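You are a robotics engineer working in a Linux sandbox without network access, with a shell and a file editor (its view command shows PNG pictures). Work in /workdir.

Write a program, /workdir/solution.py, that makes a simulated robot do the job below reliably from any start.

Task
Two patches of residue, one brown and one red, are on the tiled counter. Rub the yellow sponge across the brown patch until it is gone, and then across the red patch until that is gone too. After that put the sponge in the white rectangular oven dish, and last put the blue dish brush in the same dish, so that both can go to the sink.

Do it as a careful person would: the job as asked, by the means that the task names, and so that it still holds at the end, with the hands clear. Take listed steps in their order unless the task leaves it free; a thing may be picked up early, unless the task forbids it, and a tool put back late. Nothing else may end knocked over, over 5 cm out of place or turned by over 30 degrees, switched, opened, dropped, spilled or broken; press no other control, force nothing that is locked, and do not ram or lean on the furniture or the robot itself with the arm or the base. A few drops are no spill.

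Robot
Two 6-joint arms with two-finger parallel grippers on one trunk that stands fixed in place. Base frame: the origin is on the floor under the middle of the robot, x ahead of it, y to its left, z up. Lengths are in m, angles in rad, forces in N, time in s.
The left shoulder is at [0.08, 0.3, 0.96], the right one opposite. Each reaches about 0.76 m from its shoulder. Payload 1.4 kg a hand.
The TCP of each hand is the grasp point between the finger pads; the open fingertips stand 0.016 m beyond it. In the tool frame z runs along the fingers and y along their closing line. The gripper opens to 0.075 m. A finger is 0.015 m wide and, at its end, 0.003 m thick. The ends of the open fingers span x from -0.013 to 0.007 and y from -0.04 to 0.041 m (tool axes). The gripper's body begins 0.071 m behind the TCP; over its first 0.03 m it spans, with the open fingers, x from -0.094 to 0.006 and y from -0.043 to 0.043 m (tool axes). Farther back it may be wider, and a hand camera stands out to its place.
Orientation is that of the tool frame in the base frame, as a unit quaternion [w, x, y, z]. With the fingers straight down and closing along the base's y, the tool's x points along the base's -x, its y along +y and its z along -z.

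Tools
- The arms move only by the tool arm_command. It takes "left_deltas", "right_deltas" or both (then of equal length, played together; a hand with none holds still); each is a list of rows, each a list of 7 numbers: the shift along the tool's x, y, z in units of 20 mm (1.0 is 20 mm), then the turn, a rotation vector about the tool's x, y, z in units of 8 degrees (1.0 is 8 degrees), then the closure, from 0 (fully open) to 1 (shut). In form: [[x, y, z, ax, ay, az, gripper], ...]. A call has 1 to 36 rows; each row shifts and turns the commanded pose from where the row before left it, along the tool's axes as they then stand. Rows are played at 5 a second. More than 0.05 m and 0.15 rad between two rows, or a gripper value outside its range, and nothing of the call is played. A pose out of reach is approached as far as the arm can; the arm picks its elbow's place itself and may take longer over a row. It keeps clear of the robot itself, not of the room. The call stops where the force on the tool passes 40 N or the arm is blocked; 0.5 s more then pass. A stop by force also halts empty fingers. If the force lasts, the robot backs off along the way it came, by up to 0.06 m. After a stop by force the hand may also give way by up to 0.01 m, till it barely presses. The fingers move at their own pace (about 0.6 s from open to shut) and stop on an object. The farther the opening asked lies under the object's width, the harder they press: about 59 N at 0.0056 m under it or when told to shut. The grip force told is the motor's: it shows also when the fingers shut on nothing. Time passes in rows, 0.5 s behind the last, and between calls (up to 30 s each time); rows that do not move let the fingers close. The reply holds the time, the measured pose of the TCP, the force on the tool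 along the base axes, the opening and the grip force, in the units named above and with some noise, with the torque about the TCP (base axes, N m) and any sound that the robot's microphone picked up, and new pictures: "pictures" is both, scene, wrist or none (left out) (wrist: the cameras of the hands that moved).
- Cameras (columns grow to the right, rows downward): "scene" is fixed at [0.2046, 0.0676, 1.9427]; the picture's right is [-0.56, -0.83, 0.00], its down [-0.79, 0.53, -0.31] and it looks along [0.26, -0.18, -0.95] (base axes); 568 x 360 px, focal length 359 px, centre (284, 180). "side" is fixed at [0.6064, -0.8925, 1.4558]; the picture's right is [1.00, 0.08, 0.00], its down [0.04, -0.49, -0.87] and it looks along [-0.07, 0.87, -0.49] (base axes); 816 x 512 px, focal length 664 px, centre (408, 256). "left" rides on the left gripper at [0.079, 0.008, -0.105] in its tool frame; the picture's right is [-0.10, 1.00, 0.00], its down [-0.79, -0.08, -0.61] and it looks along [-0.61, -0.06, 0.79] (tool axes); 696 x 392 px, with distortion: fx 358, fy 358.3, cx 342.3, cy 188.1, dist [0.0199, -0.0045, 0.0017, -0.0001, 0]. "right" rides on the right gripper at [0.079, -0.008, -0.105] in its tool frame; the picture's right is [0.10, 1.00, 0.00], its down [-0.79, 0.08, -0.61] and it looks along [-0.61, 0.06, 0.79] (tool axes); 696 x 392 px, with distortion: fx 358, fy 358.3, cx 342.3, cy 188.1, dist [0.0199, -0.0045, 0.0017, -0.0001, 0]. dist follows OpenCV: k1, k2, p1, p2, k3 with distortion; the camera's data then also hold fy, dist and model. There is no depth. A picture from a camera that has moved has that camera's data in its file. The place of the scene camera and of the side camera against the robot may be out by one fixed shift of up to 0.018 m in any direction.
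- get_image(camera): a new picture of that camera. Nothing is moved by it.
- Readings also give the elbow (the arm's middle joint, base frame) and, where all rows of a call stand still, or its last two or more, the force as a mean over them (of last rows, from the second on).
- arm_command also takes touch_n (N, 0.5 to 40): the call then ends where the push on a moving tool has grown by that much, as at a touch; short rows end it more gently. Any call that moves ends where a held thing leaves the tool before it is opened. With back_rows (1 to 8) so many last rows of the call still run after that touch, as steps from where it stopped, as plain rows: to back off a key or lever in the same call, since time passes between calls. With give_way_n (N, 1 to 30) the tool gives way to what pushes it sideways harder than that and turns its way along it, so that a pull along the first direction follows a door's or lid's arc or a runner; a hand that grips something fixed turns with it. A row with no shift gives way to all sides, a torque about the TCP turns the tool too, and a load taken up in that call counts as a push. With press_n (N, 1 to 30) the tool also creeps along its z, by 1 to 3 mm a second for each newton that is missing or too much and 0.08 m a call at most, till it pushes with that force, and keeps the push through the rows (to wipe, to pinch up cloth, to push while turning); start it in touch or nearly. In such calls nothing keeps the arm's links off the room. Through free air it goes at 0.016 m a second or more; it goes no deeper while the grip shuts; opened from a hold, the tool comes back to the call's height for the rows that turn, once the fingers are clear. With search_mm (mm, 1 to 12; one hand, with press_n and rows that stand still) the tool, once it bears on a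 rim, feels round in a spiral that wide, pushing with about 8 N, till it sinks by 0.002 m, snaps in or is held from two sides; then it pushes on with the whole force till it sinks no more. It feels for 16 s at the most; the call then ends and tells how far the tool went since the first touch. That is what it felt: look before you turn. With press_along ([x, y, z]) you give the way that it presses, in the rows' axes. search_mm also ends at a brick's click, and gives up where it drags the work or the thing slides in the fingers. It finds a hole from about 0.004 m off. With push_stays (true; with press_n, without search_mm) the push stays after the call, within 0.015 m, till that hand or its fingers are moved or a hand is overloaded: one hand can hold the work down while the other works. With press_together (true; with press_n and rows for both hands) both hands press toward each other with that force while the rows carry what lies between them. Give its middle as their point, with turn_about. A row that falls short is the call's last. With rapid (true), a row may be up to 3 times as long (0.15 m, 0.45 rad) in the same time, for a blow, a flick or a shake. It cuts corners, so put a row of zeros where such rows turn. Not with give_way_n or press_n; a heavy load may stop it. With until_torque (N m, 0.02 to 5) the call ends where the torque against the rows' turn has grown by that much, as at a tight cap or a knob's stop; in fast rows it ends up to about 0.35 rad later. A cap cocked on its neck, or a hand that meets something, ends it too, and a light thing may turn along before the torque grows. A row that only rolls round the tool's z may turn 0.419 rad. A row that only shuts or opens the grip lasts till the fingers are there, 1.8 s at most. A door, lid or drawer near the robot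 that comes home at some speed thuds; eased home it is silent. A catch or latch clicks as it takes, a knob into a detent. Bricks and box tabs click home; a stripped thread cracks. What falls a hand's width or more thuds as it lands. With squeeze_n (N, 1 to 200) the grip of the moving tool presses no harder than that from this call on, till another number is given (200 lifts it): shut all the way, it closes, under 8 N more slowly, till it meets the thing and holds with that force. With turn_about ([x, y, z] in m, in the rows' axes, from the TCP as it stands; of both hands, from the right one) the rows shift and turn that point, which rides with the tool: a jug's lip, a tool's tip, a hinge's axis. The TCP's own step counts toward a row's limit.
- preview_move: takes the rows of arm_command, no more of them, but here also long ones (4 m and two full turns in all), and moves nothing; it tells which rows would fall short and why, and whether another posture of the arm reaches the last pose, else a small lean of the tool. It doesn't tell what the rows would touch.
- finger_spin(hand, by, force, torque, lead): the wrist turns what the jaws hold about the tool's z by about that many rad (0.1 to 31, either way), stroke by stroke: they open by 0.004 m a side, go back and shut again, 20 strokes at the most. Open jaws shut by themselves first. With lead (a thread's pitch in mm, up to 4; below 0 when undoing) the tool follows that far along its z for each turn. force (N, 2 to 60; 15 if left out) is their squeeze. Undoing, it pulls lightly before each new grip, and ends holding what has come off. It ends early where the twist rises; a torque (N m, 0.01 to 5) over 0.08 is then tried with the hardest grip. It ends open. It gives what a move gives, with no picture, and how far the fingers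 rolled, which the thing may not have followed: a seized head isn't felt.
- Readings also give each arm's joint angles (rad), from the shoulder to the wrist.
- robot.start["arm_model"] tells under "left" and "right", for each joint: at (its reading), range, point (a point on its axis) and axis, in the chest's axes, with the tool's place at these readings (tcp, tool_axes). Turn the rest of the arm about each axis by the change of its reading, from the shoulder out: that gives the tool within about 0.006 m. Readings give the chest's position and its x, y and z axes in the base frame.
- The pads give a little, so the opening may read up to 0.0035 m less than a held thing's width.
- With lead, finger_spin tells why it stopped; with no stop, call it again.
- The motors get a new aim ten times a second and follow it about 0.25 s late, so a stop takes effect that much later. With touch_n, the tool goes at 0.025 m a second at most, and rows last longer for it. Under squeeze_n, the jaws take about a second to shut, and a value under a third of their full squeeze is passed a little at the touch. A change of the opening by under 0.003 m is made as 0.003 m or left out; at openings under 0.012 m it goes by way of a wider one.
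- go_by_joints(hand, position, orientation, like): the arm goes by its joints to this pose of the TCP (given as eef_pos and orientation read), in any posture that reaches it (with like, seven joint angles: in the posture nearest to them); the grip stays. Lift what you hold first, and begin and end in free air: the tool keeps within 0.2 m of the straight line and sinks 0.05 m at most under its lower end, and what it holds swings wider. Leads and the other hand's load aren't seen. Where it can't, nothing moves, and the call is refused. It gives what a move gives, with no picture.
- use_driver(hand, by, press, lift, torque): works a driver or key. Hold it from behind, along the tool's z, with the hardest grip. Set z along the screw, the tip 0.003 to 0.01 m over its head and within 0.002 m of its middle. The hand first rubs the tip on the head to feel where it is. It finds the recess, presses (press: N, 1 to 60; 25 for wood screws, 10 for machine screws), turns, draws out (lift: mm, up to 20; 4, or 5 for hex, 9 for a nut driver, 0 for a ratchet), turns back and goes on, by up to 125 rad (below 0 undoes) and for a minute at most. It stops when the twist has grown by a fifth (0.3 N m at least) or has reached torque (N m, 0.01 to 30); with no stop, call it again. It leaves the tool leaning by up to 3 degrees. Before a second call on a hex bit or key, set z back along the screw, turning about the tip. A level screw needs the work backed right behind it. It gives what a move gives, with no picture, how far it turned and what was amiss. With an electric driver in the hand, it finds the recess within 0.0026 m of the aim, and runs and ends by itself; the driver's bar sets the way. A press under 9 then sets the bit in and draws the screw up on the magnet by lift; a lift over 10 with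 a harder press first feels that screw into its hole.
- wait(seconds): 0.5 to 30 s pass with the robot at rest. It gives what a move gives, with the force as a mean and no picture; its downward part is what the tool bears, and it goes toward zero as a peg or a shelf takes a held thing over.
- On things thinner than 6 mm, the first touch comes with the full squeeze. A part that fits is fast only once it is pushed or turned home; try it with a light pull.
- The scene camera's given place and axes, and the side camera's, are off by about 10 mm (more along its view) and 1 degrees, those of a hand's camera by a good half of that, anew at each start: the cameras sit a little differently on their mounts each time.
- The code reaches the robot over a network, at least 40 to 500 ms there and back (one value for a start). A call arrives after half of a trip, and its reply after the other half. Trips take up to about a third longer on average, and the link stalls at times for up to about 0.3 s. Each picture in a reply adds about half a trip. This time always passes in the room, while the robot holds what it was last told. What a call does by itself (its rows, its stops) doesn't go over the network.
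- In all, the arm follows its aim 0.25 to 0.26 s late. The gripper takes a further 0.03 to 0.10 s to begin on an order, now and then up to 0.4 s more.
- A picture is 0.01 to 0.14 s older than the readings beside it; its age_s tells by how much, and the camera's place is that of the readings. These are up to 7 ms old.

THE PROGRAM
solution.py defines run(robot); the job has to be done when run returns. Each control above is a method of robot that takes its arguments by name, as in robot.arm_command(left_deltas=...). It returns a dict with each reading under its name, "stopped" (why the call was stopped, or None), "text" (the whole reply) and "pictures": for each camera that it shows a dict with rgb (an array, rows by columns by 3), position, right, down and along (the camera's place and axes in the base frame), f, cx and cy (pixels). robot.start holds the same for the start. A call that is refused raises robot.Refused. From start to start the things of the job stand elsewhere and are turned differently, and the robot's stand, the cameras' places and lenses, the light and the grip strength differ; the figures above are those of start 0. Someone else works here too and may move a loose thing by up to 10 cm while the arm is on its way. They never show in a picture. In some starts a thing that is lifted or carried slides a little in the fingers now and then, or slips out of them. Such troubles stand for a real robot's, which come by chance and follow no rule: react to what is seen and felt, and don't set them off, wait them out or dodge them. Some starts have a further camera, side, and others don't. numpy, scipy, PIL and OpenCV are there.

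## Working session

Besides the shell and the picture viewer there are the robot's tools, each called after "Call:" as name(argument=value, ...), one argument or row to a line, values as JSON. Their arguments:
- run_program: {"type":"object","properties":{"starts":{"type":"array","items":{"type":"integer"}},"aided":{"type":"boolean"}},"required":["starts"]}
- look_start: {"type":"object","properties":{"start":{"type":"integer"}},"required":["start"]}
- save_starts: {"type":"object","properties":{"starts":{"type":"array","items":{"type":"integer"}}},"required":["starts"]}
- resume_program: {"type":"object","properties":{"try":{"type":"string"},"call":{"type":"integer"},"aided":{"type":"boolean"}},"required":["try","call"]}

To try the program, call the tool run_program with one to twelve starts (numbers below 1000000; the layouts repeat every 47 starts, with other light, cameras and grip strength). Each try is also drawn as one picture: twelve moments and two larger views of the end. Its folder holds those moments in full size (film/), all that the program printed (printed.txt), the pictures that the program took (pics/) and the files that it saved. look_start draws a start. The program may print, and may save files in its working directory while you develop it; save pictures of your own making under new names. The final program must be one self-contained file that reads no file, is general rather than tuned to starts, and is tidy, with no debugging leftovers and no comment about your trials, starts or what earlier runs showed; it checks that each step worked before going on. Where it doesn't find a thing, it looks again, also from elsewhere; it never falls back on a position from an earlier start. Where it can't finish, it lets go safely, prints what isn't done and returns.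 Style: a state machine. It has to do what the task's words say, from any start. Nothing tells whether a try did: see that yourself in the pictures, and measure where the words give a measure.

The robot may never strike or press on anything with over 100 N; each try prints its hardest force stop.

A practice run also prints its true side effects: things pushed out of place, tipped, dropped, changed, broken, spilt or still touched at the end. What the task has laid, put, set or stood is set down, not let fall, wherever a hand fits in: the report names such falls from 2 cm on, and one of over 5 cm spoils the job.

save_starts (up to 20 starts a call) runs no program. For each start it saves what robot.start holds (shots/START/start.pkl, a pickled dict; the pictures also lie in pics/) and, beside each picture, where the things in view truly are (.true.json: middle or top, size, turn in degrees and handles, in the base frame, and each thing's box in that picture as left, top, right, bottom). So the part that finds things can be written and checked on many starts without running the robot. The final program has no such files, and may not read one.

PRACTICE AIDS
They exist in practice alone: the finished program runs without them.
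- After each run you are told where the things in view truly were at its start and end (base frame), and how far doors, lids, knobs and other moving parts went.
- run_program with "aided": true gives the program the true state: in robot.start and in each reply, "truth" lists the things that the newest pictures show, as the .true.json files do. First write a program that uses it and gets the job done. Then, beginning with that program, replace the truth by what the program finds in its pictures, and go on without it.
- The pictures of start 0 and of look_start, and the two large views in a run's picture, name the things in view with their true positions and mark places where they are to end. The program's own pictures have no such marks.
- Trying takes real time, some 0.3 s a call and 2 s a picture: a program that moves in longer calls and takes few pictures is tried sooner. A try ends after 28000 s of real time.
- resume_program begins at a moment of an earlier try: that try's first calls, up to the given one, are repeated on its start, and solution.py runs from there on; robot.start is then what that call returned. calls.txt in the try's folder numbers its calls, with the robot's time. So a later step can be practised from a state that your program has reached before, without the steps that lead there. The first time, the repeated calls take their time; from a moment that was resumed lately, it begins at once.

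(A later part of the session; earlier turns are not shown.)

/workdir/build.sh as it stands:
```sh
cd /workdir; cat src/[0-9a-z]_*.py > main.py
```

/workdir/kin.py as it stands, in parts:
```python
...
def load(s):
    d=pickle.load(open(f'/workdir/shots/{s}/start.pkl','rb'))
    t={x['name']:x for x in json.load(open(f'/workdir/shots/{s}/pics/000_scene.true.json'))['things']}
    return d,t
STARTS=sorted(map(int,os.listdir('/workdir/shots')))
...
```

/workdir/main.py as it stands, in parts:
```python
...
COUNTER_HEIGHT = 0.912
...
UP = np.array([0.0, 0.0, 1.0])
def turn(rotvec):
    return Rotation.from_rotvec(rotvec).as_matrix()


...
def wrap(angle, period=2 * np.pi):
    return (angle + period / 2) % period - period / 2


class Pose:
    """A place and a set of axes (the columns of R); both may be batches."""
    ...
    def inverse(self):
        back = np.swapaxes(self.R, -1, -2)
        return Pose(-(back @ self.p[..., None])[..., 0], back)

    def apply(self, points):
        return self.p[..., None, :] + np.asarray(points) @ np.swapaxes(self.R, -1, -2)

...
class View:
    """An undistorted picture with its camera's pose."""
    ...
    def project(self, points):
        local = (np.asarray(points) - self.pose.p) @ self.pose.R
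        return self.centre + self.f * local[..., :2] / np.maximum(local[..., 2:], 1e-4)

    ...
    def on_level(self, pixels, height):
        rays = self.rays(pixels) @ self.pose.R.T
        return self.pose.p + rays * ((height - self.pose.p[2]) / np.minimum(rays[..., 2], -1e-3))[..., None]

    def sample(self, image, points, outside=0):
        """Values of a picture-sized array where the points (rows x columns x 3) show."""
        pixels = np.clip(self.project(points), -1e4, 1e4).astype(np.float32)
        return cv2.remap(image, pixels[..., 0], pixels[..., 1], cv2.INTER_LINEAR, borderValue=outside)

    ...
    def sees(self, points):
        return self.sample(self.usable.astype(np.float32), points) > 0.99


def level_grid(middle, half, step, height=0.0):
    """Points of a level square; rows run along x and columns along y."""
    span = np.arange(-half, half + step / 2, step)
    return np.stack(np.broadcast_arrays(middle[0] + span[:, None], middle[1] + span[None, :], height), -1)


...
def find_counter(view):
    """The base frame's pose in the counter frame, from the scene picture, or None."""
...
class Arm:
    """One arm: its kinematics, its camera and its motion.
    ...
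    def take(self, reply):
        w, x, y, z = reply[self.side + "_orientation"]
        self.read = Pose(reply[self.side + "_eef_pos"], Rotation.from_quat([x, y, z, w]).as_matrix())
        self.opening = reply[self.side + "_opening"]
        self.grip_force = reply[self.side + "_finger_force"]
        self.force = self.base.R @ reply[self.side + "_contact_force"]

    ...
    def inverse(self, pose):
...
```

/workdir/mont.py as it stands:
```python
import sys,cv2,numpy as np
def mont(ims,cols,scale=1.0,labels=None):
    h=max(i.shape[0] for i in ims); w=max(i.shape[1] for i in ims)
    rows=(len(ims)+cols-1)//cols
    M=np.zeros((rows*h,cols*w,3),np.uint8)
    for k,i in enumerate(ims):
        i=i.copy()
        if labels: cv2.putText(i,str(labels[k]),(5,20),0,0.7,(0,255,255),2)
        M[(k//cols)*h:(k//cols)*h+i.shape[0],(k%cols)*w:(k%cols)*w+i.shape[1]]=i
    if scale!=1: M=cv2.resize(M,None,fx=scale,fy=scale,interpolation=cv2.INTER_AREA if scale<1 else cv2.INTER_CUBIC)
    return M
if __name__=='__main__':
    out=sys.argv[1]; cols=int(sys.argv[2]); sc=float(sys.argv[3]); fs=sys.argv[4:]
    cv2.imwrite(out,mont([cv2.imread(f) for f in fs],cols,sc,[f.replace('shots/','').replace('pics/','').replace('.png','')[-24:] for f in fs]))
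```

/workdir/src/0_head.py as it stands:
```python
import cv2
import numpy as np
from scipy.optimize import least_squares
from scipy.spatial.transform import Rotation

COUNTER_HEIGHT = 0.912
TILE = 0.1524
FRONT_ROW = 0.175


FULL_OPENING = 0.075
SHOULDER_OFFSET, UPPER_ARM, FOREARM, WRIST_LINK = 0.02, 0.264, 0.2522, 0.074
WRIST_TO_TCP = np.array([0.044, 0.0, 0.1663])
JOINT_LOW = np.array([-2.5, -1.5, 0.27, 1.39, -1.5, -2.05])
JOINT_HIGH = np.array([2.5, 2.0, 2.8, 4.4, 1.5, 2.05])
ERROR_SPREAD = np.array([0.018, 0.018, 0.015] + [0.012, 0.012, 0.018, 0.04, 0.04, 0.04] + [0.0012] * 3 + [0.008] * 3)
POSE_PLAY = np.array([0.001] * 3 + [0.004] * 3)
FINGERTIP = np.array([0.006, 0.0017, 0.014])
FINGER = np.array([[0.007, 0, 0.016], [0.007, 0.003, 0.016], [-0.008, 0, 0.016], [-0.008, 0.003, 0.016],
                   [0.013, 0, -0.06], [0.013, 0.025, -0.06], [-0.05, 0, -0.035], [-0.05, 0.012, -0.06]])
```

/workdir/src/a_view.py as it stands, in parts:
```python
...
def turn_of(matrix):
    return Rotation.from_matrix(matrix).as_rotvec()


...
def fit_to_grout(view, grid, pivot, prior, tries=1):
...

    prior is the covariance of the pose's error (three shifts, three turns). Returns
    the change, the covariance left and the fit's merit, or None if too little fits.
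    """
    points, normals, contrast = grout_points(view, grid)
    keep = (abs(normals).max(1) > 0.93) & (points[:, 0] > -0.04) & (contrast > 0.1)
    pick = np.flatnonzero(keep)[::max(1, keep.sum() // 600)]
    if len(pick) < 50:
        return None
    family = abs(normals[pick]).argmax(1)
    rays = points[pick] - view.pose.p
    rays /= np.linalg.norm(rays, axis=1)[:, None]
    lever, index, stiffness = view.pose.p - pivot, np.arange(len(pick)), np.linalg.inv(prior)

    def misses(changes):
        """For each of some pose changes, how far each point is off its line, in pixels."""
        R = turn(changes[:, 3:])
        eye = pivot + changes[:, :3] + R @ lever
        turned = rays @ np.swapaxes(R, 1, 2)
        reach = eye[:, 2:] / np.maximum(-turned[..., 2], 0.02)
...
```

View /workdir/v/a.png

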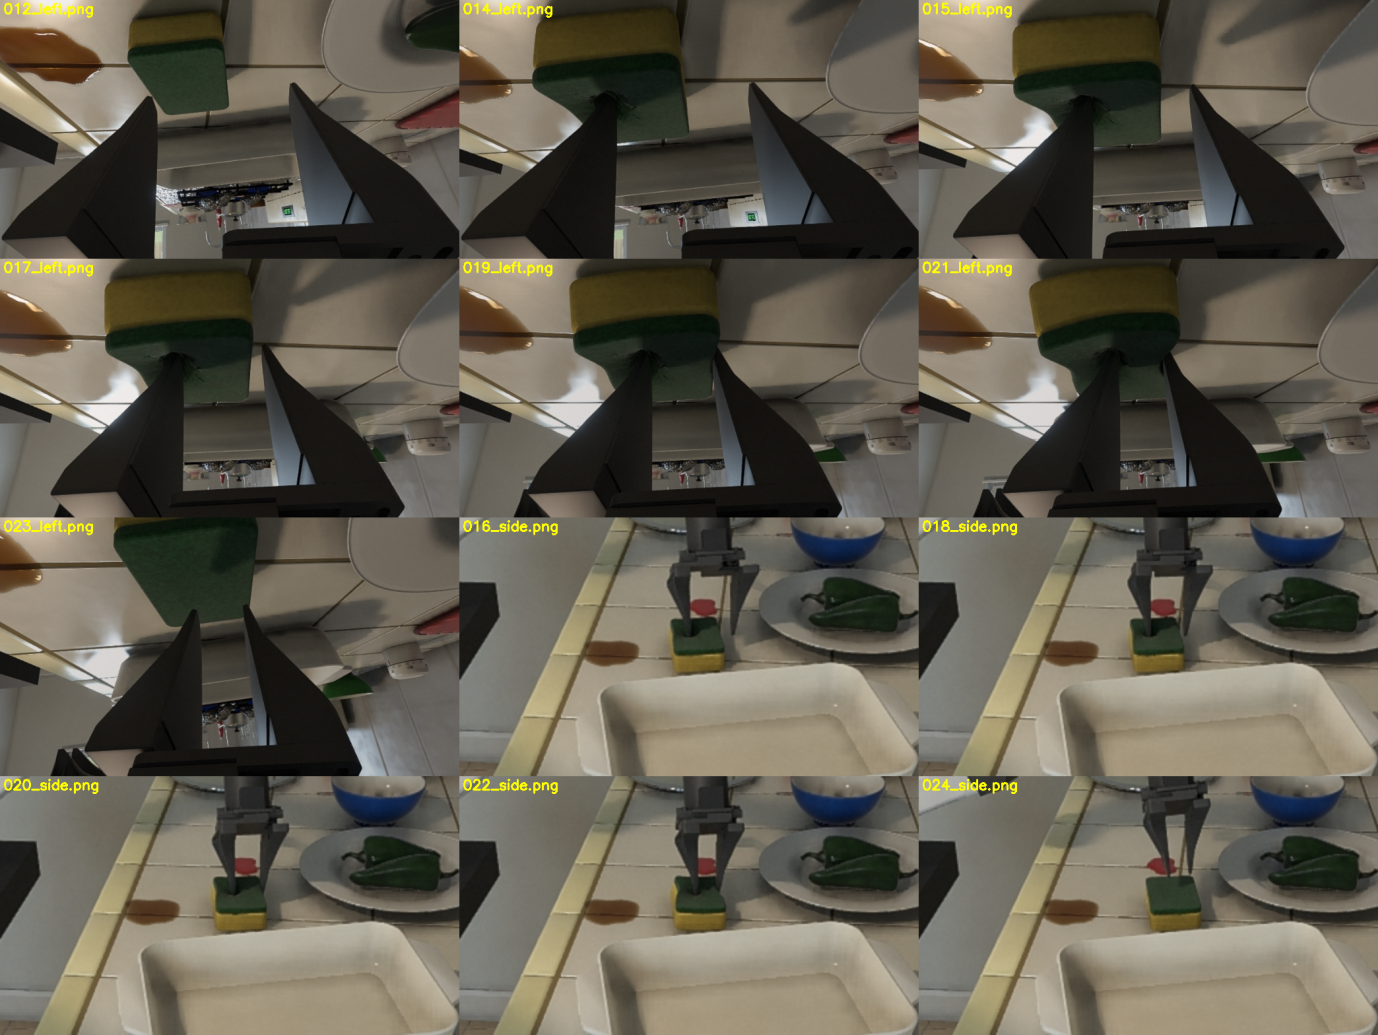

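```bash
cd /workdir && cat > src/b_find.py <<'E'
# --------------------------------------------------------------------------
# Finding the things
# --------------------------------------------------------------------------

def lying(x, y, yaw, floor=0.0):
    return Pose([x, y, floor], turn(yaw * UP))


def yaw_of(pose):
    return np.arctan2(pose.R[..., 1, 0], pose.R[..., 0, 0])


def rounded_rectangle(half, radius, count=4):
    """Points and outward normals round the corners of a rectangle."""
    angles = (np.arange(4)[:, None] + np.linspace(0, 1, count)).ravel() * np.pi / 2
    normals = np.column_stack([np.cos(angles), np.sin(angles)])
    signs = np.repeat([[1, 1], [-1, 1], [-1, -1], [1, -1]], count, 0)
    return signs * (np.asarray(half) - radius) + radius * normals, normals


def rectangle_gap(points, half, radius):
    """Level distance of points from a rounded rectangle round the origin; below 0 is inside."""
    over = abs(points[..., :2]) - half + radius
    return np.linalg.norm(np.maximum(over, 0), axis=-1) + np.minimum(over.max(-1), 0) - radius


def block(size):
    ring = rounded_rectangle(np.asarray(size[:2]) / 2, 0.006, 3)[0]
    return np.array([[x, y, z] for x, y in ring for z in (0.001, size[2] - 0.001)])


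def colours(view):
    """Redness, blueness and lightness of each pixel, as logarithms against the tiles."""
    logs = np.log(cv2.GaussianBlur(view.rgb.astype(np.float32), (0, 0), 0.6) + 4)
    tones = np.dstack([logs[..., 0] - logs[..., 1], logs[..., 2] - logs[..., 1], logs[..., 1]])
    grid = level_grid([0.2, view.pose.p[1]], 0.45, 0.008)
    samples = view.sample(tones, grid)[view.sees(grid) & (abs(grid[..., 0] - 0.18) < 0.17)]
    if len(samples) < 50:
        samples = tones[view.usable][::50]
    return np.moveaxis(tones - np.median(samples, 0), -1, 0)


def blobs(view, mask, height, least, most):
    """The parts of a mask over the counter whose area (square metres) lies within bounds."""
    count, labels, stats, middles = cv2.connectedComponentsWithStats((mask & view.usable).astype(np.uint8))
    places = view.on_level(middles, height)
    depth = (places - view.pose.p) @ view.pose.R[:, 2]
    areas = stats[:, cv2.CC_STAT_AREA] * (depth / view.f) ** 2
    good = (areas > least) & (areas < most) & (places[:, 0] > -0.06) & (places[:, 0] < 0.55)
    return [labels == index for index in np.flatnonzero(good) if index > 0]


def fit_shape(view, blob, gap, guesses, floor):
    """Fit a lying shape's outline to a blob. Returns how well they overlap and its pose.

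    gap(pose, pixels) is the distance of pixels from the outline, below 0 inside it.
    """
    inner = cv2.erode(view.usable.astype(np.uint8), np.ones((5, 5)), borderValue=0) > 0
    edge = blob & inner & (cv2.erode(blob.astype(np.uint8), np.ones((3, 3))) == 0)
    pixels = np.argwhere(edge)[:, ::-1].astype(float)
    if len(pixels) < 12:
        return 0.0, None
    pixels = pixels[::max(1, len(pixels) // 150)]
    fits = [least_squares(lambda a: gap(lying(*a, floor), pixels) + 0.5, guess, loss="soft_l1",
                          x_scale=[0.01, 0.01, 0.2], max_nfev=25) for guess in guesses]
    pose = lying(*min(fits, key=lambda fit: fit.cost).x, floor)
    low, high = pixels.min(0).astype(int), pixels.max(0).astype(int)
    pad, stride = (high - low).max(), max(1, (high - low).max() // 40)
    window = tuple(slice(max(0, low[i] - pad), high[i] + pad, stride) for i in (1, 0))
    drawn = gap(pose, np.moveaxis(np.indices(blob.shape)[::-1], 0, -1)[window][view.usable[window]]) < 0
    seen = blob[window][view.usable[window]]
    return (drawn & seen).sum() / max(1, (drawn | seen).sum()), pose


def block_gap(view, corners):
    def gap(pose, pixels):
        spots = view.project(pose.apply(corners))
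        hull = spots[cv2.convexHull(spots.astype(np.float32), returnPoints=False).ravel()]
        along = np.roll(hull, -1, 0) - hull
        normals = along[:, ::-1] * [1, -1] / (np.linalg.norm(along, axis=1)[:, None] + 1e-9)
        return (pixels @ normals.T - (hull * normals).sum(1)).max(1)
    return gap


def beads_gap(view, beads):
    def gap(pose, pixels):
        middles = pose.apply(beads[:, :3])
        radii = beads[:, 3] * view.f / np.maximum((middles - view.pose.p) @ view.pose.R[:, 2], 0.02)
        return (np.linalg.norm(pixels[:, None] - view.project(middles), axis=2) - radii).min(1)
    return gap


def spread(view, blob, height):
    """The middle and the long axis' direction of a blob taken to lie at some height."""
    points = view.on_level(np.argwhere(blob)[:, ::-1], height)[:, :2]
    axis = np.linalg.eigh(np.cov(points.T))[1][:, 1]
    return points.mean(0), np.arctan2(axis[1], axis[0])


def floor_at(place, dish):
    inside = dish is not None and rectangle_gap(dish.inverse().apply([[*place[:2], 0]])[0], DISH_HALF, DISH_CORNER) < 0
    return DISH_FLOOR if inside else 0.0


def find_sponge(view, dish=None):
    """The sponge's pose (under its middle) and its size as it lies, or None."""
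    red, blue, light = colours(view)
    green = (red < -0.15) & (blue < 0.45 * red + 0.16) & (light < -0.3)
    yellow = (blue < -0.36) & (red < -0.08 - 0.4 * blue)
    seam = cv2.morphologyEx((green | yellow).astype(np.uint8), cv2.MORPH_CLOSE, np.ones((3, 3)))
    best = (0.72, None)
    for blob in blobs(view, cv2.morphologyEx(seam, cv2.MORPH_OPEN, np.ones((3, 3))) > 0, 0.02, 0.0018, 0.012):
        if np.percentile(light[blob], 70) < -1.75:
            continue
        middle, yaw = spread(view, blob, 0.02)
        for size, odds in ((SPONGE, 1.0), (SPONGE[[0, 2, 1]], 0.95 * (yellow[blob].mean() > 0.25))):
            guesses = [[*middle, yaw + extra] for extra in (0, 1.05, 2.1)]
            overlap, pose = fit_shape(view, blob, block_gap(view, block(size)), guesses, floor_at(middle, dish))
            if overlap * odds > best[0]:
                best = (overlap * odds, (pose, size))
    return best[1], best[0]


def find_brush(view, dish=None):
    """The brush's pose, with x from its handle to its head, or None."""
    red, blue, light = colours(view)
    mask = cv2.morphologyEx(((blue - red > 0.38) & (blue > 0.2)).astype(np.uint8), cv2.MORPH_CLOSE, np.ones((3, 3)))
    best = (0.55, None)
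    for blob in blobs(view, mask > 0, 0.02, 0.0015, 0.011):
        middle, yaw = spread(view, blob, 0.02)
        guesses = [[*middle, yaw], [*middle, yaw + np.pi]]
        best = max(best, fit_shape(view, blob, beads_gap(view, BRUSH), guesses, floor_at(middle, dish)),
                   key=lambda found: found[0])
    return best[1], best[0]
E
cat >> src/0_head.py <<'E'
SPONGE = np.array([0.09, 0.06, 0.032])
DISH_HALF, DISH_CORNER, DISH_HEIGHT, DISH_FLOOR = np.array([0.15, 0.11]), 0.03, 0.06, 0.006
BRUSH_PROFILE = np.array([[-0.118, 0.007, 0.007], [-0.07, 0.012, 0.0105], [0.0, 0.023, 0.008], [0.04, 0.029, 0.006],
                          [0.075, 0.03, 0.007], [0.1, 0.027, 0.018]])
_s = np.linspace(-0.118, 0.1, 45)
BRUSH = np.column_stack([_s, 0 * _s, np.interp(_s, *BRUSH_PROFILE[:, :2].T), np.interp(_s, *BRUSH_PROFILE[:, ::2].T)])


E
sh build.sh
cat > sc.py <<'E'
from main import *
from kin import load,STARTS
import pickle,os
def scenes():
    if os.path.exists('sc.pkl'): return pickle.load(open('sc.pkl','rb'))
    out={}
    for s in STARTS:
        d,t=load(s);v=View(d['pictures']['scene']);b=find_counter(v);out[s]=(v,b,t,{k:x for k,x in d.items() if k!='pictures'})
    pickle.dump(out,open('sc.pkl','wb'));return out
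def tpose(t,n,b):
    x=t[n]
    if n=='sponge':
        k=np.array(x['corners']);e=k[1]-k[0]+k[2]-k[3];y=np.arctan2(e[1],e[0])
    else: y=np.radians(x['yaw'])
    return b@Pose([*x['centre'][:2],.912],turn(y*UP))
E
cat > t12.py <<'E'
from sc import *
import time
np.set_printoptions(precision=1,suppress=True,linewidth=200)
S=scenes()
for s,(v,b,t,d) in S.items():
    t0=time.time();sp,q=find_sponge(v);br,q2=find_brush(v);o=''
    for n,f,per in(('sponge',sp and sp[0],np.pi),('dish brush',br,2*np.pi)):
        if f is None or n not in t: o+=' %s %s %s'%(n,f is None,n in t);continue
        T=tpose(t,n,b);o+=' %s %5.1f'%((f.p-T.p)[:2]*1000,np.degrees(wrap(yaw_of(f)-yaw_of(T),per)))
    print(s,'%.2f %.2f'%(q,q2),o,b.p[:2]*1000,'%.1f'%np.degrees(yaw_of(b)),'%.1fs'%(time.time()-t0))
E
python3 t12.py
```

```text
0 0.94 0.85  [-26.7 -17.8]  -1.1 [-36.  -20.9]  -1.1 [-352.1   75.4] 0.5 0.2s
1 0.93 0.83  [-14.5  33.7]  -0.6 [-12.9  32. ]  -0.4 [-415.6   28.4] 0.0 0.2s
2 0.95 0.82  [-27.3   1. ]  -1.4 [-31.5  -0.6]  -0.3 [-401.5   55.5] 0.5 0.2s
3 0.98 0.67  [-11.6 -21.2] -89.5 [ -0.9 -27. ]   1.7 [-422.2   50. ] -1.5 0.2s
4 0.93 0.75  [-22.8 -22. ] -89.6 [-18.6 -21.3]   0.5 [-358.4  -66. ] -0.5 0.1s
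5 0.98 0.83  [ 27.1 -15. ]  -2.8 [ 14.3 -18.6]  -1.8 [-456.1  112. ] 1.5 0.1s
6 0.97 0.69  [-21.7  -4.8]   0.3 [-24.8  -7.5]  -0.2 [-457.6  -41.3] 45.5 0.1s
7 0.96 0.79  [-12.3 -22.1]  -0.8 [-11.3 -24.5]   0.6 [-369.8   39.1] -0.5 0.2s
8 0.96 0.81  [-16.7  21.4] -88.9 [-15.9  19. ]  -0.2 [-465.    -4.2] -0.5 0.2s
9 0.91 0.83  [-5.2 -8.1]  -2.2 [-0.1 -7.9]   0.2 [-425.3   73.5] -0.5 0.2s
10 0.96 0.84  [-24.2  -9.1]  -1.2 [-29.  -12.3]  -0.1 [-355.3   67.2] 0.5 0.2s
11 0.94 0.79  [11.1 -6.6]  89.8 [  8.3 -10.5]  -0.6 [-391.6   18.6] 0.0 0.2s
12 0.94 0.82  [ 1.6 -0.1]   0.1 [-8.7 -1.3]  -1.5 [-430.6   50.6] 1.0 0.1s
13 0.97 0.77  [-20.7   8.4]  -1.8 [-25.9   7. ]  -0.4 [-407.5   49.5] 0.5 0.2s
14 0.95 0.90  [12.1  2.7] -89.3 [15.3 -0.7]   0.4 [-492.5  -38.8] 44.5 0.1s
15 0.98 0.84  [-9.5 -4.1] -88.5 [-6.  -9.9]   0.7 [-421.2  122.6] -0.5 0.1s
16 0.96 0.83  [-30.5  10.9]  89.4 [-31.3   8.9]   0.4 [-450.1   51.9] 0.0 0.1s
17 0.89 0.81  [-19.2   1.1]   0.7 [-12.7  -1.5]   0.7 [-463.2   15.6] -0.5 0.1s
18 0.94 0.76  [-11.8  18.8]  89.6 [-14.5  17.7]  -0.7 [-368.2   36.7] 0.5 0.1s
19 0.92 0.83  [ -4.6 -19.2] -87.9 [  1.4 -23.4]   0.9 [-427.5  141.8] -1.0 0.1s
20 0.95 0.84  [-0.1  5.6]  -1.7 [-15.9   4.2]  -1.8 [-426.9   41.4] 1.5 0.1s
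21 0.95 0.88  [-7.3 -2.8]  -0.1 [-8.8 -3.6]  -0.1 [-421.4    8.4] 0.5 0.1s
22 0.98 0.76  [-19.6 -16.6] -89.5 [-11.2 -24.4]   0.2 [-462.1   86.3] -0.5 0.2s
23 0.93 0.84  [ 9.6 -9. ]  -0.5 [ 10.8 -10.7]   0.1 [-440.3   70.5] 0.0 0.1s
24 0.93 0.86  [-10.1 -20.1]   0.6 [ -6.4 -20.9]   0.3 [-421.3  137.7] -0.5 0.1s
25 0.92 0.76  [13.2  4.2] -88.9 [21.4  3. ]   1.1 [-496.    18.3] -1.0 0.1s
26 0.97 0.83  [  0.6 -24.3]   1.1 [  5.7 -26.9]   0.8 [-382.3   96.8] -1.0 0.2s
27 0.94 0.55  [-14.4   7.6]  -2.7 dish brush True True [-414.6   42.8] 1.0 0.2s
28 0.97 0.82  [-5.5 26.1]  -0.3 [-6.5 23.1]  -0.5 [-426.3   81.8] 0.5 0.2s
29 0.97 0.85  [-11.7  33.9]   0.4 [-1.9 31.2]   1.0 [-422.6  -61.1] -1.0 0.2s
30 0.94 0.78  [-8.2  8.8] -88.3 [-0.3  5.8]   0.5 [-474.4   15.4] -1.0 0.2s
31 0.95 0.90  [41.2  0.2]  88.7 [32.9 -3.3]  -1.4 [-469.8   52.5] 1.0 0.1s
32 0.95 0.79  [-14.4   7.1]  -1.0 [-16.6   3.2]  -0.9 [-416.1  104.8] 0.0 0.1s
33 0.92 0.83  [  3.6 -13.9]   0.0 [  3.  -12.7]   0.3 [-433.7   72.7] 0.0 0.1s
34 0.91 0.85  [-17.5  -8.2]  88.8 [-20.8 -10.1]  -1.4 [-463.1   19.1] 0.0 0.2s
35 0.96 0.83  [ 4.9 -9. ]   0.9 [  6.  -11.3]   0.6 [-435.3  120.4] 0.0 0.2s
36 0.92 0.81  [-32.6  -9.5]  -1.0 [-37.1 -13.7]  -0.9 [-398.7   66. ] 0.5 0.1s
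37 0.93 0.81  [-23.8   9.9]  -2.3 [-31.2  10. ]  -0.1 [-406.6   96.1] 0.5 0.2s
38 0.97 0.89  [-5.9  5.3] -89.8 [-10.9  -0.3]  -0.9 [-423.7    2.5] 0.5 0.1s
39 0.95 0.74  [-49.8   0.9]  88.6 [-56.4  -2.6]  -1.0 [-379.9   56.2] 0.5 0.1s
40 0.94 0.80  [-17.9  45.8]  87.6 [-29.2  44.1]  -2.1 [-410.7   -4. ] 2.0 0.1s
41 0.97 0.80  [10.1 16.8]  88.0 [-6.7 10.8]  -2.3 [-386.5   32.1] 1.5 0.1s
42 0.96 0.91  [ 27. -21.]  88.9 [ 21.4 -25.2]  -1.2 [-406.2   27.8] 0.5 0.2s
43 0.95 0.80  [-21.6   1.3]  89.7 [-18.1  -0.5]   1.2 [-359.8  115.9] -0.5 0.2s
44 0.94 0.86  [-12.9  -8.7]   1.6 [-10.2 -10.7]   0.5 [-467.1  -26.2] 44.5 0.1s
45 0.93 0.86  [24.   2.2]   0.4 [29.   2.2]   1.5 [-506.    13.2] -0.5 0.1s
46 0.94 0.88  [-23.7   5.2]  87.3 [-17.6   4.5]   0.9 [-456.1   61. ] 44.5 0.2s
47 0.91 0.81  [22.3  4.9]  -1.1 [12.2 -0.3]  -1.6 [-401.8   48.4] 1.0 0.1s
48 0.96 0.78  [-12. -19.]  -1.4 [-17.1 -22.7]  -1.6 [-418.6   71.5] 1.0 0.2s
53 0.95 0.84  [23.  -3.9]  -0.0 [23.4 -5.8]   0.1 [-504.1  -37. ] 45.0 0.1s
61 0.97 0.83  [-54.7   9.1] -89.7 [-55.    5.3]   0.1 [-425.6  102.9] 45.0 0.1s
100 0.89 0.78  [-12.3 -23.4]   1.6 [ -0.3 -24.4]   2.3 [-470.5   -1.9] 43.5 0.1s
108 0.88 0.86  [13.5 -3.2]  89.6 [10.6 -4.1]  -0.3 [-495.4  -45.3] 45.5 0.1s
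1001 0.93 0.88  [-5.3 29.7]  89.9 [-4.6 27.9]  -0.0 [-475.9  -71.9] 45.0 0.1s
2002 0.95 0.84  [  5.7 -23.7]  -1.0 [  7. -24.]   0.3 [-436.1  135. ] 0.0 0.2s
3003 0.97 0.85  [5.2 9.3]  88.6 [-4.9  4.2]  -1.8 [-382.6   -6.3] 1.0 0.1s
4004 0.92 0.78  [20.4 21.1]  -2.5 [17.9 19.1]  -0.5 [-450.4   35.1] 0.5 0.1s
5005 0.94 0.81  [-33.8   4.6]  -0.3 [-37.7   2.8]  -0.2 [-395.3   51.6] 0.5 0.1s
6006 0.96 0.86  [-1.4 -4.5]   0.9 [-1.2 -7.1]   0.8 [-428.1  122.2] -0.5 0.2s
7007 0.94 0.78  [ 21.2 -22.6] -89.3 [ 21.5 -23.2]   0.0 [-401.8  -69.1] 0.0 0.1s
```

```bash
cd /workdir && sed -i "s/e=k\[1\]-k\[0\]+k\[2\]-k\[3\];/e=max(k[1]-k[0]+k[2]-k[3],k[3]-k[0]+k[2]-k[1],key=np.linalg.norm);/" sc.py && cat > t13.py <<'E'
from sc import *
from mont import mont
np.set_printoptions(precision=1,suppress=True,linewidth=200)
S=scenes();E=[]
for s,(v,b,t,d) in S.items():
    sp,q=find_sponge(v);T=tpose(t,'sponge',b)
    Rz=v.pose.R@v.given.R.T;yaw=np.arctan2(Rz[1,0]-Rz[0,1],Rz[0,0]+Rz[1,1])
    R=turn(yaw*UP);p=v.pose.p-R@v.given.p;b2=Pose([p[0],p[1],-.912],R);T2=tpose(t,'sponge',b2)
    E.append([*(sp[0].p-T.p)[:2]*1000,*(sp[0].p-T2.p)[:2]*1000,(p[2]+.912)*1000,np.degrees(wrap(yaw_of(sp[0])-yaw_of(T),np.pi)),np.degrees(wrap(yaw_of(sp[0])-yaw_of(T2),np.pi))])
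E=np.array(E);print(E.mean(0),E.std(0),abs(E).max(0))
v=S[27][0];cv2.imwrite('v/a.png',cv2.resize(v.rgb[...,::-1],None,fx=2,fy=2))
E
python3 t13.py
```

```text
[-6.6 -0.6  3.9  4.5  5.5 -0.4 -0.2] [18.9 15.9 12.6 11.  10.6  1.2  1.1] [54.7 45.8 35.8 24.4 28.1  2.8  2.8]
```

View /workdir/v/a.png

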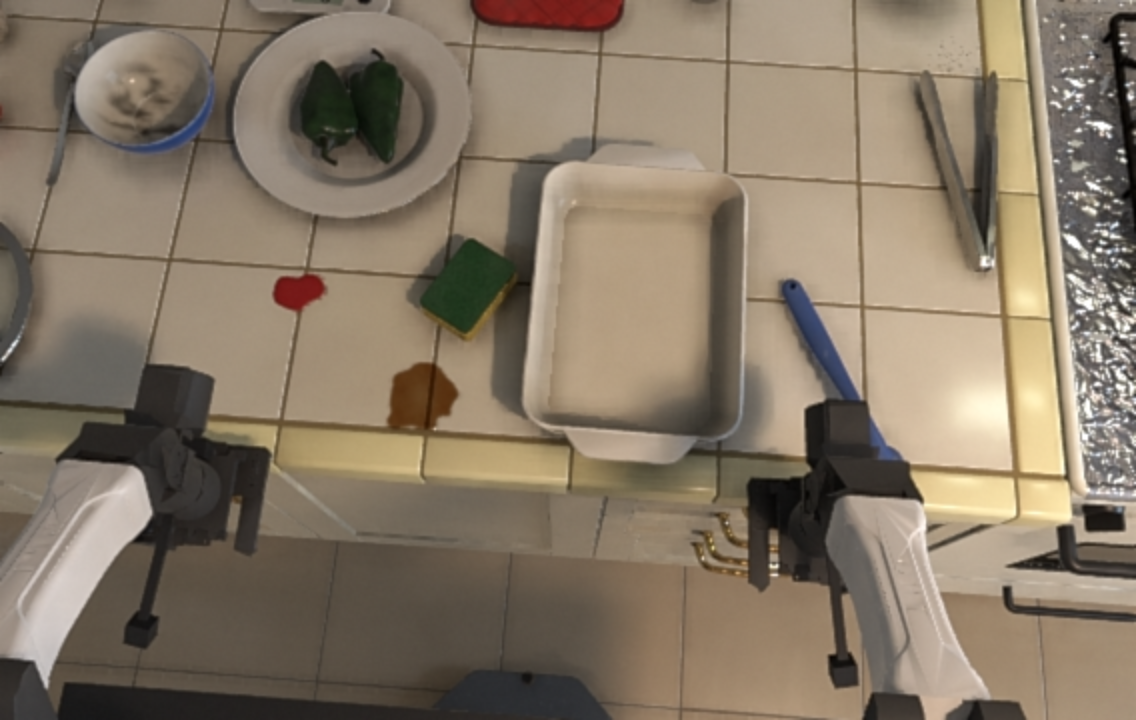

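```bash
cd /workdir && python3 - <<'E'
s=open('src/a_view.py').read()
s=s.replace('''        return None
    return base
''','''        return None
    R = turn(turn_of(view.pose.R @ view.given.R.T) * UP)
    return Pose((view.pose.p - R @ view.given.p) * [1, 1, 0] - COUNTER_HEIGHT * UP, R)
''')
open('src/a_view.py','w').write(s)
E
cat >> src/b_find.py <<'E'


def find_dish(view, near=None):
    """The oven dish's pose, found by its bright rim round a floor without grout lines, or None."""
    grey = np.log(cv2.GaussianBlur(view.rgb.astype(np.float32).mean(2), (0, 0), 0.5) + 6)
    grey[~view.usable] = np.nan
    step, middle = 0.003, [0.2, view.pose.p[1] - 0.1] if near is None else near.p
    half = np.round((DISH_HALF - 0.002) / step).astype(int)
    flat = level_grid([0, 0], 0.6 if near is None else 0.32, step, DISH_HEIGHT)

    def rim(top, one, other):
        return np.nan_to_num(np.clip(top - one, -0.08, 0.08) + np.clip(top - other, -0.08, 0.08), nan=0.04)

    def coarse(yaw):
        grid = lying(middle[0], middle[1], yaw).apply(flat)
        level, score, lines = view.sample(grey, grid, np.nan), 0.0, 0.0
        for axis in (0, 1):
            beside = np.roll(level, 2, axis), np.roll(level, -2, axis)
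            ridge = rim(level, *beside).astype(np.float32)
            ridge = np.maximum(ridge, np.maximum(np.roll(ridge, 1, axis), np.roll(ridge, -1, axis)) - 0.02)
            length = 2 * half[1 - axis] - 15
            sides = cv2.blur(ridge, (length, 1) if axis == 0 else (1, length))
            score = score + np.roll(sides, half[axis], axis) + np.roll(sides, -half[axis], axis)
            lines = lines + np.nan_to_num(np.clip(np.minimum(*beside) - level - 0.03, 0, 0.08), nan=0.002)
        score = score / 4 - 10 * cv2.blur(lines.astype(np.float32), (2 * half[1] - 33, 2 * half[0] - 33))
        score[abs(grid[..., 0] - 0.2) > 0.25] = -1
        best = np.unravel_index(score.argmax(), score.shape)
        return score[best], [*grid[best][:2], yaw]

    corners, normals = rounded_rectangle(DISH_HALF - 0.002, DISH_CORNER - 0.002)
    around = np.concatenate([[0], np.cumsum(np.linalg.norm(np.roll(corners, -1, 0) - corners, axis=1))])
    ring = np.column_stack([np.interp(np.linspace(0, around[-1], 160), around, np.append(column, column[0]))
                            for column in np.hstack([corners, normals]).T])
    rings = np.array([np.column_stack([ring[:, :2] + out * ring[:, 2:], np.full(len(ring), DISH_HEIGHT)])
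                      for out in (0, -0.006, 0.006)])

    def fine(place):
        return rim(*view.sample(grey, lying(*place).apply(rings), np.nan)).mean()

    merit, place = max(map(coarse, np.radians(np.arange(-90, 90, 2.5))), key=lambda found: found[0])
    for reach in (0.004, 0.002, 0.001):
        nudges = (np.indices((5, 5, 5)).reshape(3, -1).T - 2) * reach / 2 * [1, 1, 6]
        place = max(place + nudges, key=fine)
    return lying(*place), merit, fine(place)


def residue(view):
    """How strongly each pixel shows the brown and the red residue."""
    red, blue, light = colours(view)
    brown = np.where((red > 0.25 * -blue) & (-blue > 0.7 * red), red - blue, 0)
    return {"brown": brown, "red": np.where(abs(blue) < 0.12 + 0.3 * red, red, 0)}


def find_patches(view):
    """For each colour, the points of the counter that its patch covers."""
    patches = {}
    for name, strength in residue(view).items():
        mask = cv2.morphologyEx((strength > 0.5).astype(np.uint8), cv2.MORPH_CLOSE, np.ones((3, 3)))
        found = blobs(view, cv2.morphologyEx(mask, cv2.MORPH_OPEN, np.ones((3, 3))) > 0, 0.0, 0.0005, 0.008)
        found = [view.on_level(np.argwhere(blob)[:, ::-1], 0.0) for blob in found]
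        patches[name]=found
    return patches
E
sh build.sh; rm sc.pkl
cat > t14.py <<'E'
from sc import *
import time
np.set_printoptions(precision=0,suppress=True,linewidth=200)
S=scenes()
for s,(v,b,t,d) in S.items():
    t0=time.time();sp,q=find_sponge(v);T=tpose(t,'sponge',b);D,m,f=find_dish(v);TD=tpose(t,'oven dish',b)
    e=(D.inverse()@sp[0]).p-(TD.inverse()@T).p if abs(wrap(yaw_of(D)-yaw_of(TD)))<1.5 else (D.inverse()@sp[0]).p+(TD.inverse()@T).p
    P=find_patches(v)
    print(s,'%.3f %.3f'%(m,f),e[:2]*1000,'%.1f'%np.degrees(wrap(yaw_of(D)-yaw_of(TD),np.pi)),'%.1fs'%(time.time()-t0),*[k[0]+' '+' '.join('%s%d'%((p.mean(0)-[0,b.p[1],0])[:2]*1000,np.ptp(p,axis=0).max()*1000) for p in P[k]) for k in P])
E
python3 t14.py
```

```text
0 0.112 0.095 [2. 4.] -0.6 0.6s b [37. 99.]74 [358. 670.]32 r [148. 246.]51 [315. 683.]118
1 0.120 0.112 [4. 5.] 0.2 0.6s b [361. 684.]32 [ 37. 117.]74 r [322. 687.]86 [149. 265.]50
2 0.131 0.108 [5. 4.] -0.3 0.6s b [ 37. 109.]74 r [148. 257.]52
3 0.122 0.096 [4. 6.] 1.1 0.6s b [ 38. 132.]74 r [148. 280.]53
4 0.117 0.108 [3. 2.] -0.3 0.6s b [ 38. 110.]73 r [318. 701.]137 [148. 257.]52
5 0.108 0.092 [5. 6.] -0.8 0.6s b [37. 50.]74 r [148. 197.]49
6 0.071 0.094 [5. 5.] 0.1 0.6s b [37. 44.]68 [ -57. -329.]75 r [148. 191.]50
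7 0.120 0.108 [3. 5.] 0.7 0.6s b [ 38. 137.]74 r [148. 285.]52
8 0.120 0.109 [3. 5.] 0.7 0.6s b [ 38. 160.]74 r [148. 307.]52
9 0.116 0.102 [4. 3.] 0.0 0.6s b [356. 649.]31 [37. 84.]74 r [315. 666.]107 [149. 232.]51
10 0.121 0.111 [2. 5.] -0.2 0.6s b [37. 93.]73 r [337. 637.]54 [148. 241.]51
11 0.126 0.116 [2. 4.] -0.5 0.6s b [ 38. 156.]74 r [518.  51.]155 [149. 304.]53
12 0.116 0.101 [4. 4.] -0.7 0.6s b [38. 98.]73 r [148. 246.]50
13 0.106 0.091 [6. 6.] -0.2 0.6s b [ 38. 109.]74 r [148. 257.]51
14 0.080 0.061 [260. 265.] 85.4 0.6s b [520. 713.]41 [352. 634.]29 [36. 57.]68 r [334. 734.]79 [313. 642.]119 [148. 204.]47
15 0.118 0.096 [5. 6.] 0.3 0.6s b [37. 49.]72 r [148. 197.]49
16 0.120 0.106 [2. 6.] -0.1 0.6s b [362. 686.]39 [ 37. 104.]74 r [328. 677.]93 [148. 251.]52
17 0.121 0.113 [3. 4.] 0.6 0.6s b [346. 725.]36 [ 36. 138.]76 r [317. 785.]151 [334. 685.]57 [148. 286.]52
18 0.111 0.101 [3. 4.] -0.1 0.5s b [ 37. 119.]75 r [319. 710.]131 [148. 267.]52
19 0.116 0.106 [3. 6.] 1.3 0.6s b [37. 37.]75 r [340. 723.]103 [299. 652.]85 [333. 586.]61 [148. 184.]51
20 0.109 0.100 [5. 6.] -0.8 0.5s b [ 37. 106.]73 r [148. 253.]49
21 0.116 0.103 [4. 3.] -0.8 0.6s b [ 37. 145.]74 [358. 706.]28 r [148. 291.]52 [320. 709.]87
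22 0.124 0.098 [4. 6.] -0.3 0.6s b [ 37. 108.]75 r [148. 255.]52
23 0.123 0.111 [3. 4.] -0.0 0.6s b [38. 97.]75 r [533.  -1.]182 [341. 639.]54 [148. 245.]52
24 0.113 0.114 [2. 5.] -0.5 0.6s b [37. 49.]73 r [149. 196.]52
25 0.115 0.106 [3. 4.] 0.4 0.6s b [ 38. 162.]75 r [149. 311.]53
26 0.120 0.100 [6. 6.] 0.7 0.6s b [38. 91.]74 r [148. 239.]54
27 0.122 0.107 [1. 4.] -1.3 0.6s b [ 37. 116.]73 r [534.  17.]181 [148. 264.]52
28 0.111 0.106 [3. 6.] 0.4 0.6s b [36. 69.]72 r [318. 696.]199 [148. 216.]51
29 0.125 0.113 [5. 4.] 1.4 0.6s b [ 38. 211.]75 r [148. 359.]54
30 0.122 0.104 [5. 6.] 1.0 0.6s b [ 38. 152.]74 r [148. 301.]51
31 0.125 0.105 [6. 6.] -1.0 0.6s b [ 37. 117.]73 r [148. 264.]51 [543. -33.]99
32 0.127 0.116 [2. 4.] -0.6 0.6s b [38. 69.]74 r [532. -25.]178 [148. 216.]52
33 0.113 0.109 [4. 1.] -0.4 0.6s b [ 37. 112.]76 r [148. 259.]53
34 0.113 0.104 [2. 4.] -0.3 0.6s b [ 36. 150.]76 r [148. 298.]53
35 0.119 0.120 [5. 4.] -0.2 0.6s b [37. 56.]73 r [148. 203.]52
36 0.123 0.111 [3. 5.] -0.1 0.6s b [340. 707.]33 [518. 780.]49 [ 37. 112.]75 r [336. 793.]64 [297. 734.]75 [333. 661.]50 [148. 260.]52
37 0.115 0.104 [5. 4.] -0.0 0.6s b [37. 73.]76 r [344. 614.]53 [148. 220.]53
38 0.117 0.098 [3. 6.] -0.6 0.6s b [ 38. 164.]73 r [148. 312.]51 [528.   6.]67
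39 0.123 0.107 [4. 5.] -0.2 0.6s b [ 38. 101.]74 r [344. 640.]48 [148. 249.]51
40 0.130 0.110 [3. 6.] 0.2 0.6s b [340. 720.]33 [ 36. 125.]76 [538. 303.]48 [539. 216.]98 r [320. 781.]149 [331. 674.]55 [148. 272.]52 [529.  30.]183
41 0.115 0.108 [6. 7.] -0.5 0.6s b [ 37. 121.]73 r [148. 268.]49
42 0.113 0.113 [3. 4.] -0.5 0.6s b [ 37. 136.]74 r [148. 283.]52 [327. 671.]36
43 0.128 0.116 [3. 5.] 0.6 0.6s b [38. 54.]73 r [537. -44.]182 [339. 596.]53 [148. 202.]54
44 0.062 0.090 [4. 4.] -0.2 0.6s b [37. 57.]68 r [148. 204.]50
45 0.116 0.115 [4. 2.] 0.9 0.6s b [ 38. 144.]73 r [148. 292.]52
46 0.071 0.068 [103. 321.] -89.7 0.6s b [364. 676.]26 [ 36. 108.]63 [326. 748.]27 r [149. 257.]49 [317. 689.]104 [338. 788.]68
47 0.128 0.110 [2. 4.] -0.4 0.5s b [ 37. 122.]73 r [148. 269.]52 [532. -40.]62
48 0.126 0.116 [2. 6.] -0.1 0.6s b [515. 760.]46 [37. 89.]74 r [340. 786.]92 [311. 688.]145 [148. 236.]52
53 0.075 0.037 [351. 303.] -89.0 0.6s b [36. 63.]68 [307. 707.]27 [346. 639.]30 [516. 719.]44 r [148. 210.]50 [312. 642.]104 [335. 740.]64
61 0.087 0.089 [3. 4.] -0.1 0.6s b [351. 636.]27 [36. 51.]63 r [312. 640.]116 [148. 197.]48
100 0.077 0.094 [5. 3.] 1.1 0.6s b [36. 26.]71 r [148. 172.]54
108 0.118 0.100 [2. 2.] -0.7 0.6s b [37. 68.]70 r [148. 215.]50 [280. 683.]64
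1001 0.091 0.057 [259. 261.] 84.7 0.6s b [347. 648.]34 [518. 726.]39 [37. 69.]69 r [336. 747.]68 [312. 652.]108 [148. 216.]50
2002 0.118 0.112 [6. 5.] 0.4 0.6s b [359. 599.]32 [321. 670.]27 [37. 34.]74 r [314. 615.]120 [334. 693.]50 [149. 181.]51
3003 0.125 0.112 [2. 5.] -0.3 0.6s b [ 38. 146.]73 r [529.  54.]181 [148. 293.]51
4004 0.122 0.108 [3. 4.] -0.5 0.6s b [ 36. 123.]78 r [148. 271.]53
5005 0.127 0.119 [4. 4.] 0.0 0.6s b [ 37. 113.]75 r [148. 261.]53
6006 0.117 0.111 [7. 6.] 0.3 0.6s b [37. 68.]72 r [148. 215.]51
7007 0.127 0.121 [3. 3.] -0.2 0.6s b [362. 680.]36 [ 37. 104.]75 r [347. 778.]61 [332. 665.]78 [295. 724.]73 [148. 252.]53
```

```bash
cd /workdir && cat > t15.py <<'E'
from main import *
import pickle,sys
np.set_printoptions(precision=1,suppress=True,linewidth=200)
def lag(run):
    L=pickle.load(open(f'runs/{run}/log.pkl','rb'))
    class Rb: start=L[0][2]
    out=[]
    for h in('left','right'):
        a=Arm(Rb,h,Pose(np.zeros(3),np.eye(3)));aim=a.read;ok=True
        for n,k,r in L[1:]:
            if n!='arm_command' or h+'_deltas' not in k: continue
            qs=[a.inverse(aim)]
            for row in k[h+'_deltas']:
                aim=aim@Pose(np.array(row[:3])*.02,turn(np.radians(np.array(row[3:6])*8)));qs.append(a.inverse(aim))
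            q0=a.inverse(a.read);a.take(r)
            if r['stopped'] or 'out of reach' in r['text'] or 'press_n' in k: ok=False
            if not ok: break
            qs=np.array(qs);last=qs[-1]-qs[max(0,len(qs)-5)]
            out.append((qs[-1]-a.inverse(a.read),last,qs[-1]))
    return out
D=[]
for r in ['006_start0','006_start10','006_start41']:
    o=lag(r);D+=o
    E=np.array(o)
    print(r,len(o))
    for j in range(6):
        s=np.sign(E[:,1,j]);m=abs(E[:,1,j])>.03
        print('  j',j,'plus',np.sort(E[m&(s>0),0,j]*1000)[:12],'minus',np.sort(E[m&(s<0),0,j]*1000)[:12])
E
python3 t15.py
```

```text
006_start0 44
  j 0 plus [-1.3 -0.1  0.4  1.   1.6  2.   2.6  4.   4.1  4.4  4.6  4.9] minus [-6.9 -6.  -5.5 -4.6 -4.3 -4.2 -3.6 -2.8 -2.6 -2.3 -2.  -1.9]
  j 1 plus [ 0.3  2.9  4.6  4.7  5.   6.   6.7  6.9  7.7 10.  11.6 14.2] minus [-16.9 -16.3 -13.8 -12.7 -11.2  -9.5  -8.9  -8.8  -8.8  -6.6  -5.3  -4.7]
  j 2 plus [-2.  -0.8  2.5  4.4  4.4  6.9  7.9  8.1  8.1 10.5 10.9 12.3] minus [-27.8 -13.3 -12.  -11.8 -10.8  -9.1  -6.9  -4.9  -4.3  -2.2   0.7   1.9]
  j 3 plus [-3.5  1.4  1.6  1.9  2.4  2.8  8.6  8.6 11.  11.9 12.5] minus [-10.6  -9.5  -5.5  -4.5  -2.8  -1.8   1.1   1.4  17.3]
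  j 4 plus [ 3.1  3.6  4.   4.5  6.7  7.3  7.8  8.4  9.  10.6 11.4 11.8] minus [-13.3 -12.5 -11.8 -11.8 -11.5 -10.6 -10.2  -9.3  -9.2  -9.1  -9.   -8.8]
  j 5 plus [-1.5  0.8  2.2  2.2  2.9  3.1  3.2  3.4  3.8  4.1  5.3  5.4] minus [-12.9  -9.2  -8.8  -8.4  -7.4  -7.1  -6.5  -6.4  -6.3  -5.9  -5.4  -4.1]
006_start10 44
  j 0 plus [-1.2  1.8  1.9  3.   3.   3.2  4.4  4.5  4.5  4.7  4.9  5.7] minus [-8.1 -6.7 -5.7 -5.5 -5.4 -4.7 -4.5 -4.4 -3.7 -3.7 -3.3 -3. ]
  j 1 plus [-2.9  5.   6.2  6.8  9.1  9.3  9.5  9.7 10.5 11.2 12.4 13.7] minus [-20.3 -18.5 -14.8 -12.8 -12.5 -10.3 -10.   -8.9  -8.5  -7.5  -6.1  -1.3]
  j 2 plus [-2.8  0.3  1.2  1.3  4.1  5.6  6.1  9.4 11.4 11.9 12.  13.2] minus [-17.8 -16.7 -15.7 -14.7 -13.2 -13.2 -10.4  -9.8  -9.8  -3.6  -3.4  -1.1]
  j 3 plus [-4.5 -2.7 -2.1  0.1  0.1  1.2  1.4  4.3  8.7 11.9 17. ] minus [-12.8 -12.1 -11.6  -7.8  -6.4  -4.2  -0.6  -0.5   2.2]
  j 4 plus [ 1.   2.6  4.5  5.2  5.5  5.5  6.8  7.7  8.7  8.8  9.3 14.1] minus [-13.  -10.8  -9.1  -8.5  -7.6  -7.5  -7.2  -6.8  -6.7  -6.6  -6.3  -6.1]
  j 5 plus [-1.3  0.8  1.   1.6  1.9  2.4  4.2  4.3  4.7  5.2  6.   6.2] minus [-8.1 -6.9 -6.6 -6.5 -6.  -5.  -4.9 -4.7 -4.4 -3.2 -2.6 -1.3]
006_start41 44
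  j 0 plus [0.5 1.2 1.5 2.2 2.5 2.7 3.7 4.  4.5 4.6 5.  5.7] minus [-8.2 -5.8 -5.1 -4.1 -3.7 -3.4 -2.8 -2.7 -2.1 -1.9 -1.5 -0.7]
  j 1 plus [ 3.8  4.4  6.   6.4  7.2  8.6  8.7 11.  11.1 12.2 12.5 13.1] minus [-15.4 -13.3 -12.4 -11.5  -9.6  -8.1  -8.   -6.9  -6.8  -6.6  -6.5   0.1]
  j 2 plus [-7.5  0.6  1.4  2.4  3.6  5.2  6.3  7.   8.1  8.5 10.9 14.7] minus [-17.7 -16.7 -16.2 -16.  -14.2 -12.7  -9.6  -8.3  -7.7  -7.2  -6.7  -4.4]
  j 3 plus [ 1.6  2.4  3.5  6.4  6.8  8.1  8.9  9.1 10.  10.1 19.2] minus [-18.  -10.7  -6.6  -6.4  -6.2  -2.1  -0.8   2.1   3.2]
  j 4 plus [ 2.7  4.2  5.   6.6  6.6  6.7  7.5  9.3  9.9 10.4 11.7 13.4] minus [-9.4 -7.5 -7.2 -7.2 -6.7 -6.4 -6.2 -5.6 -5.  -4.6 -4.1 -3.8]
  j 5 plus [1.9 2.5 3.2 4.2 4.6 4.7 4.8 5.5 5.5 5.5 6.3 7.2] minus [-10.9 -10.1  -9.   -8.5  -7.4  -7.1  -6.5  -6.4  -6.   -5.5  -5.3  -5.2]
```

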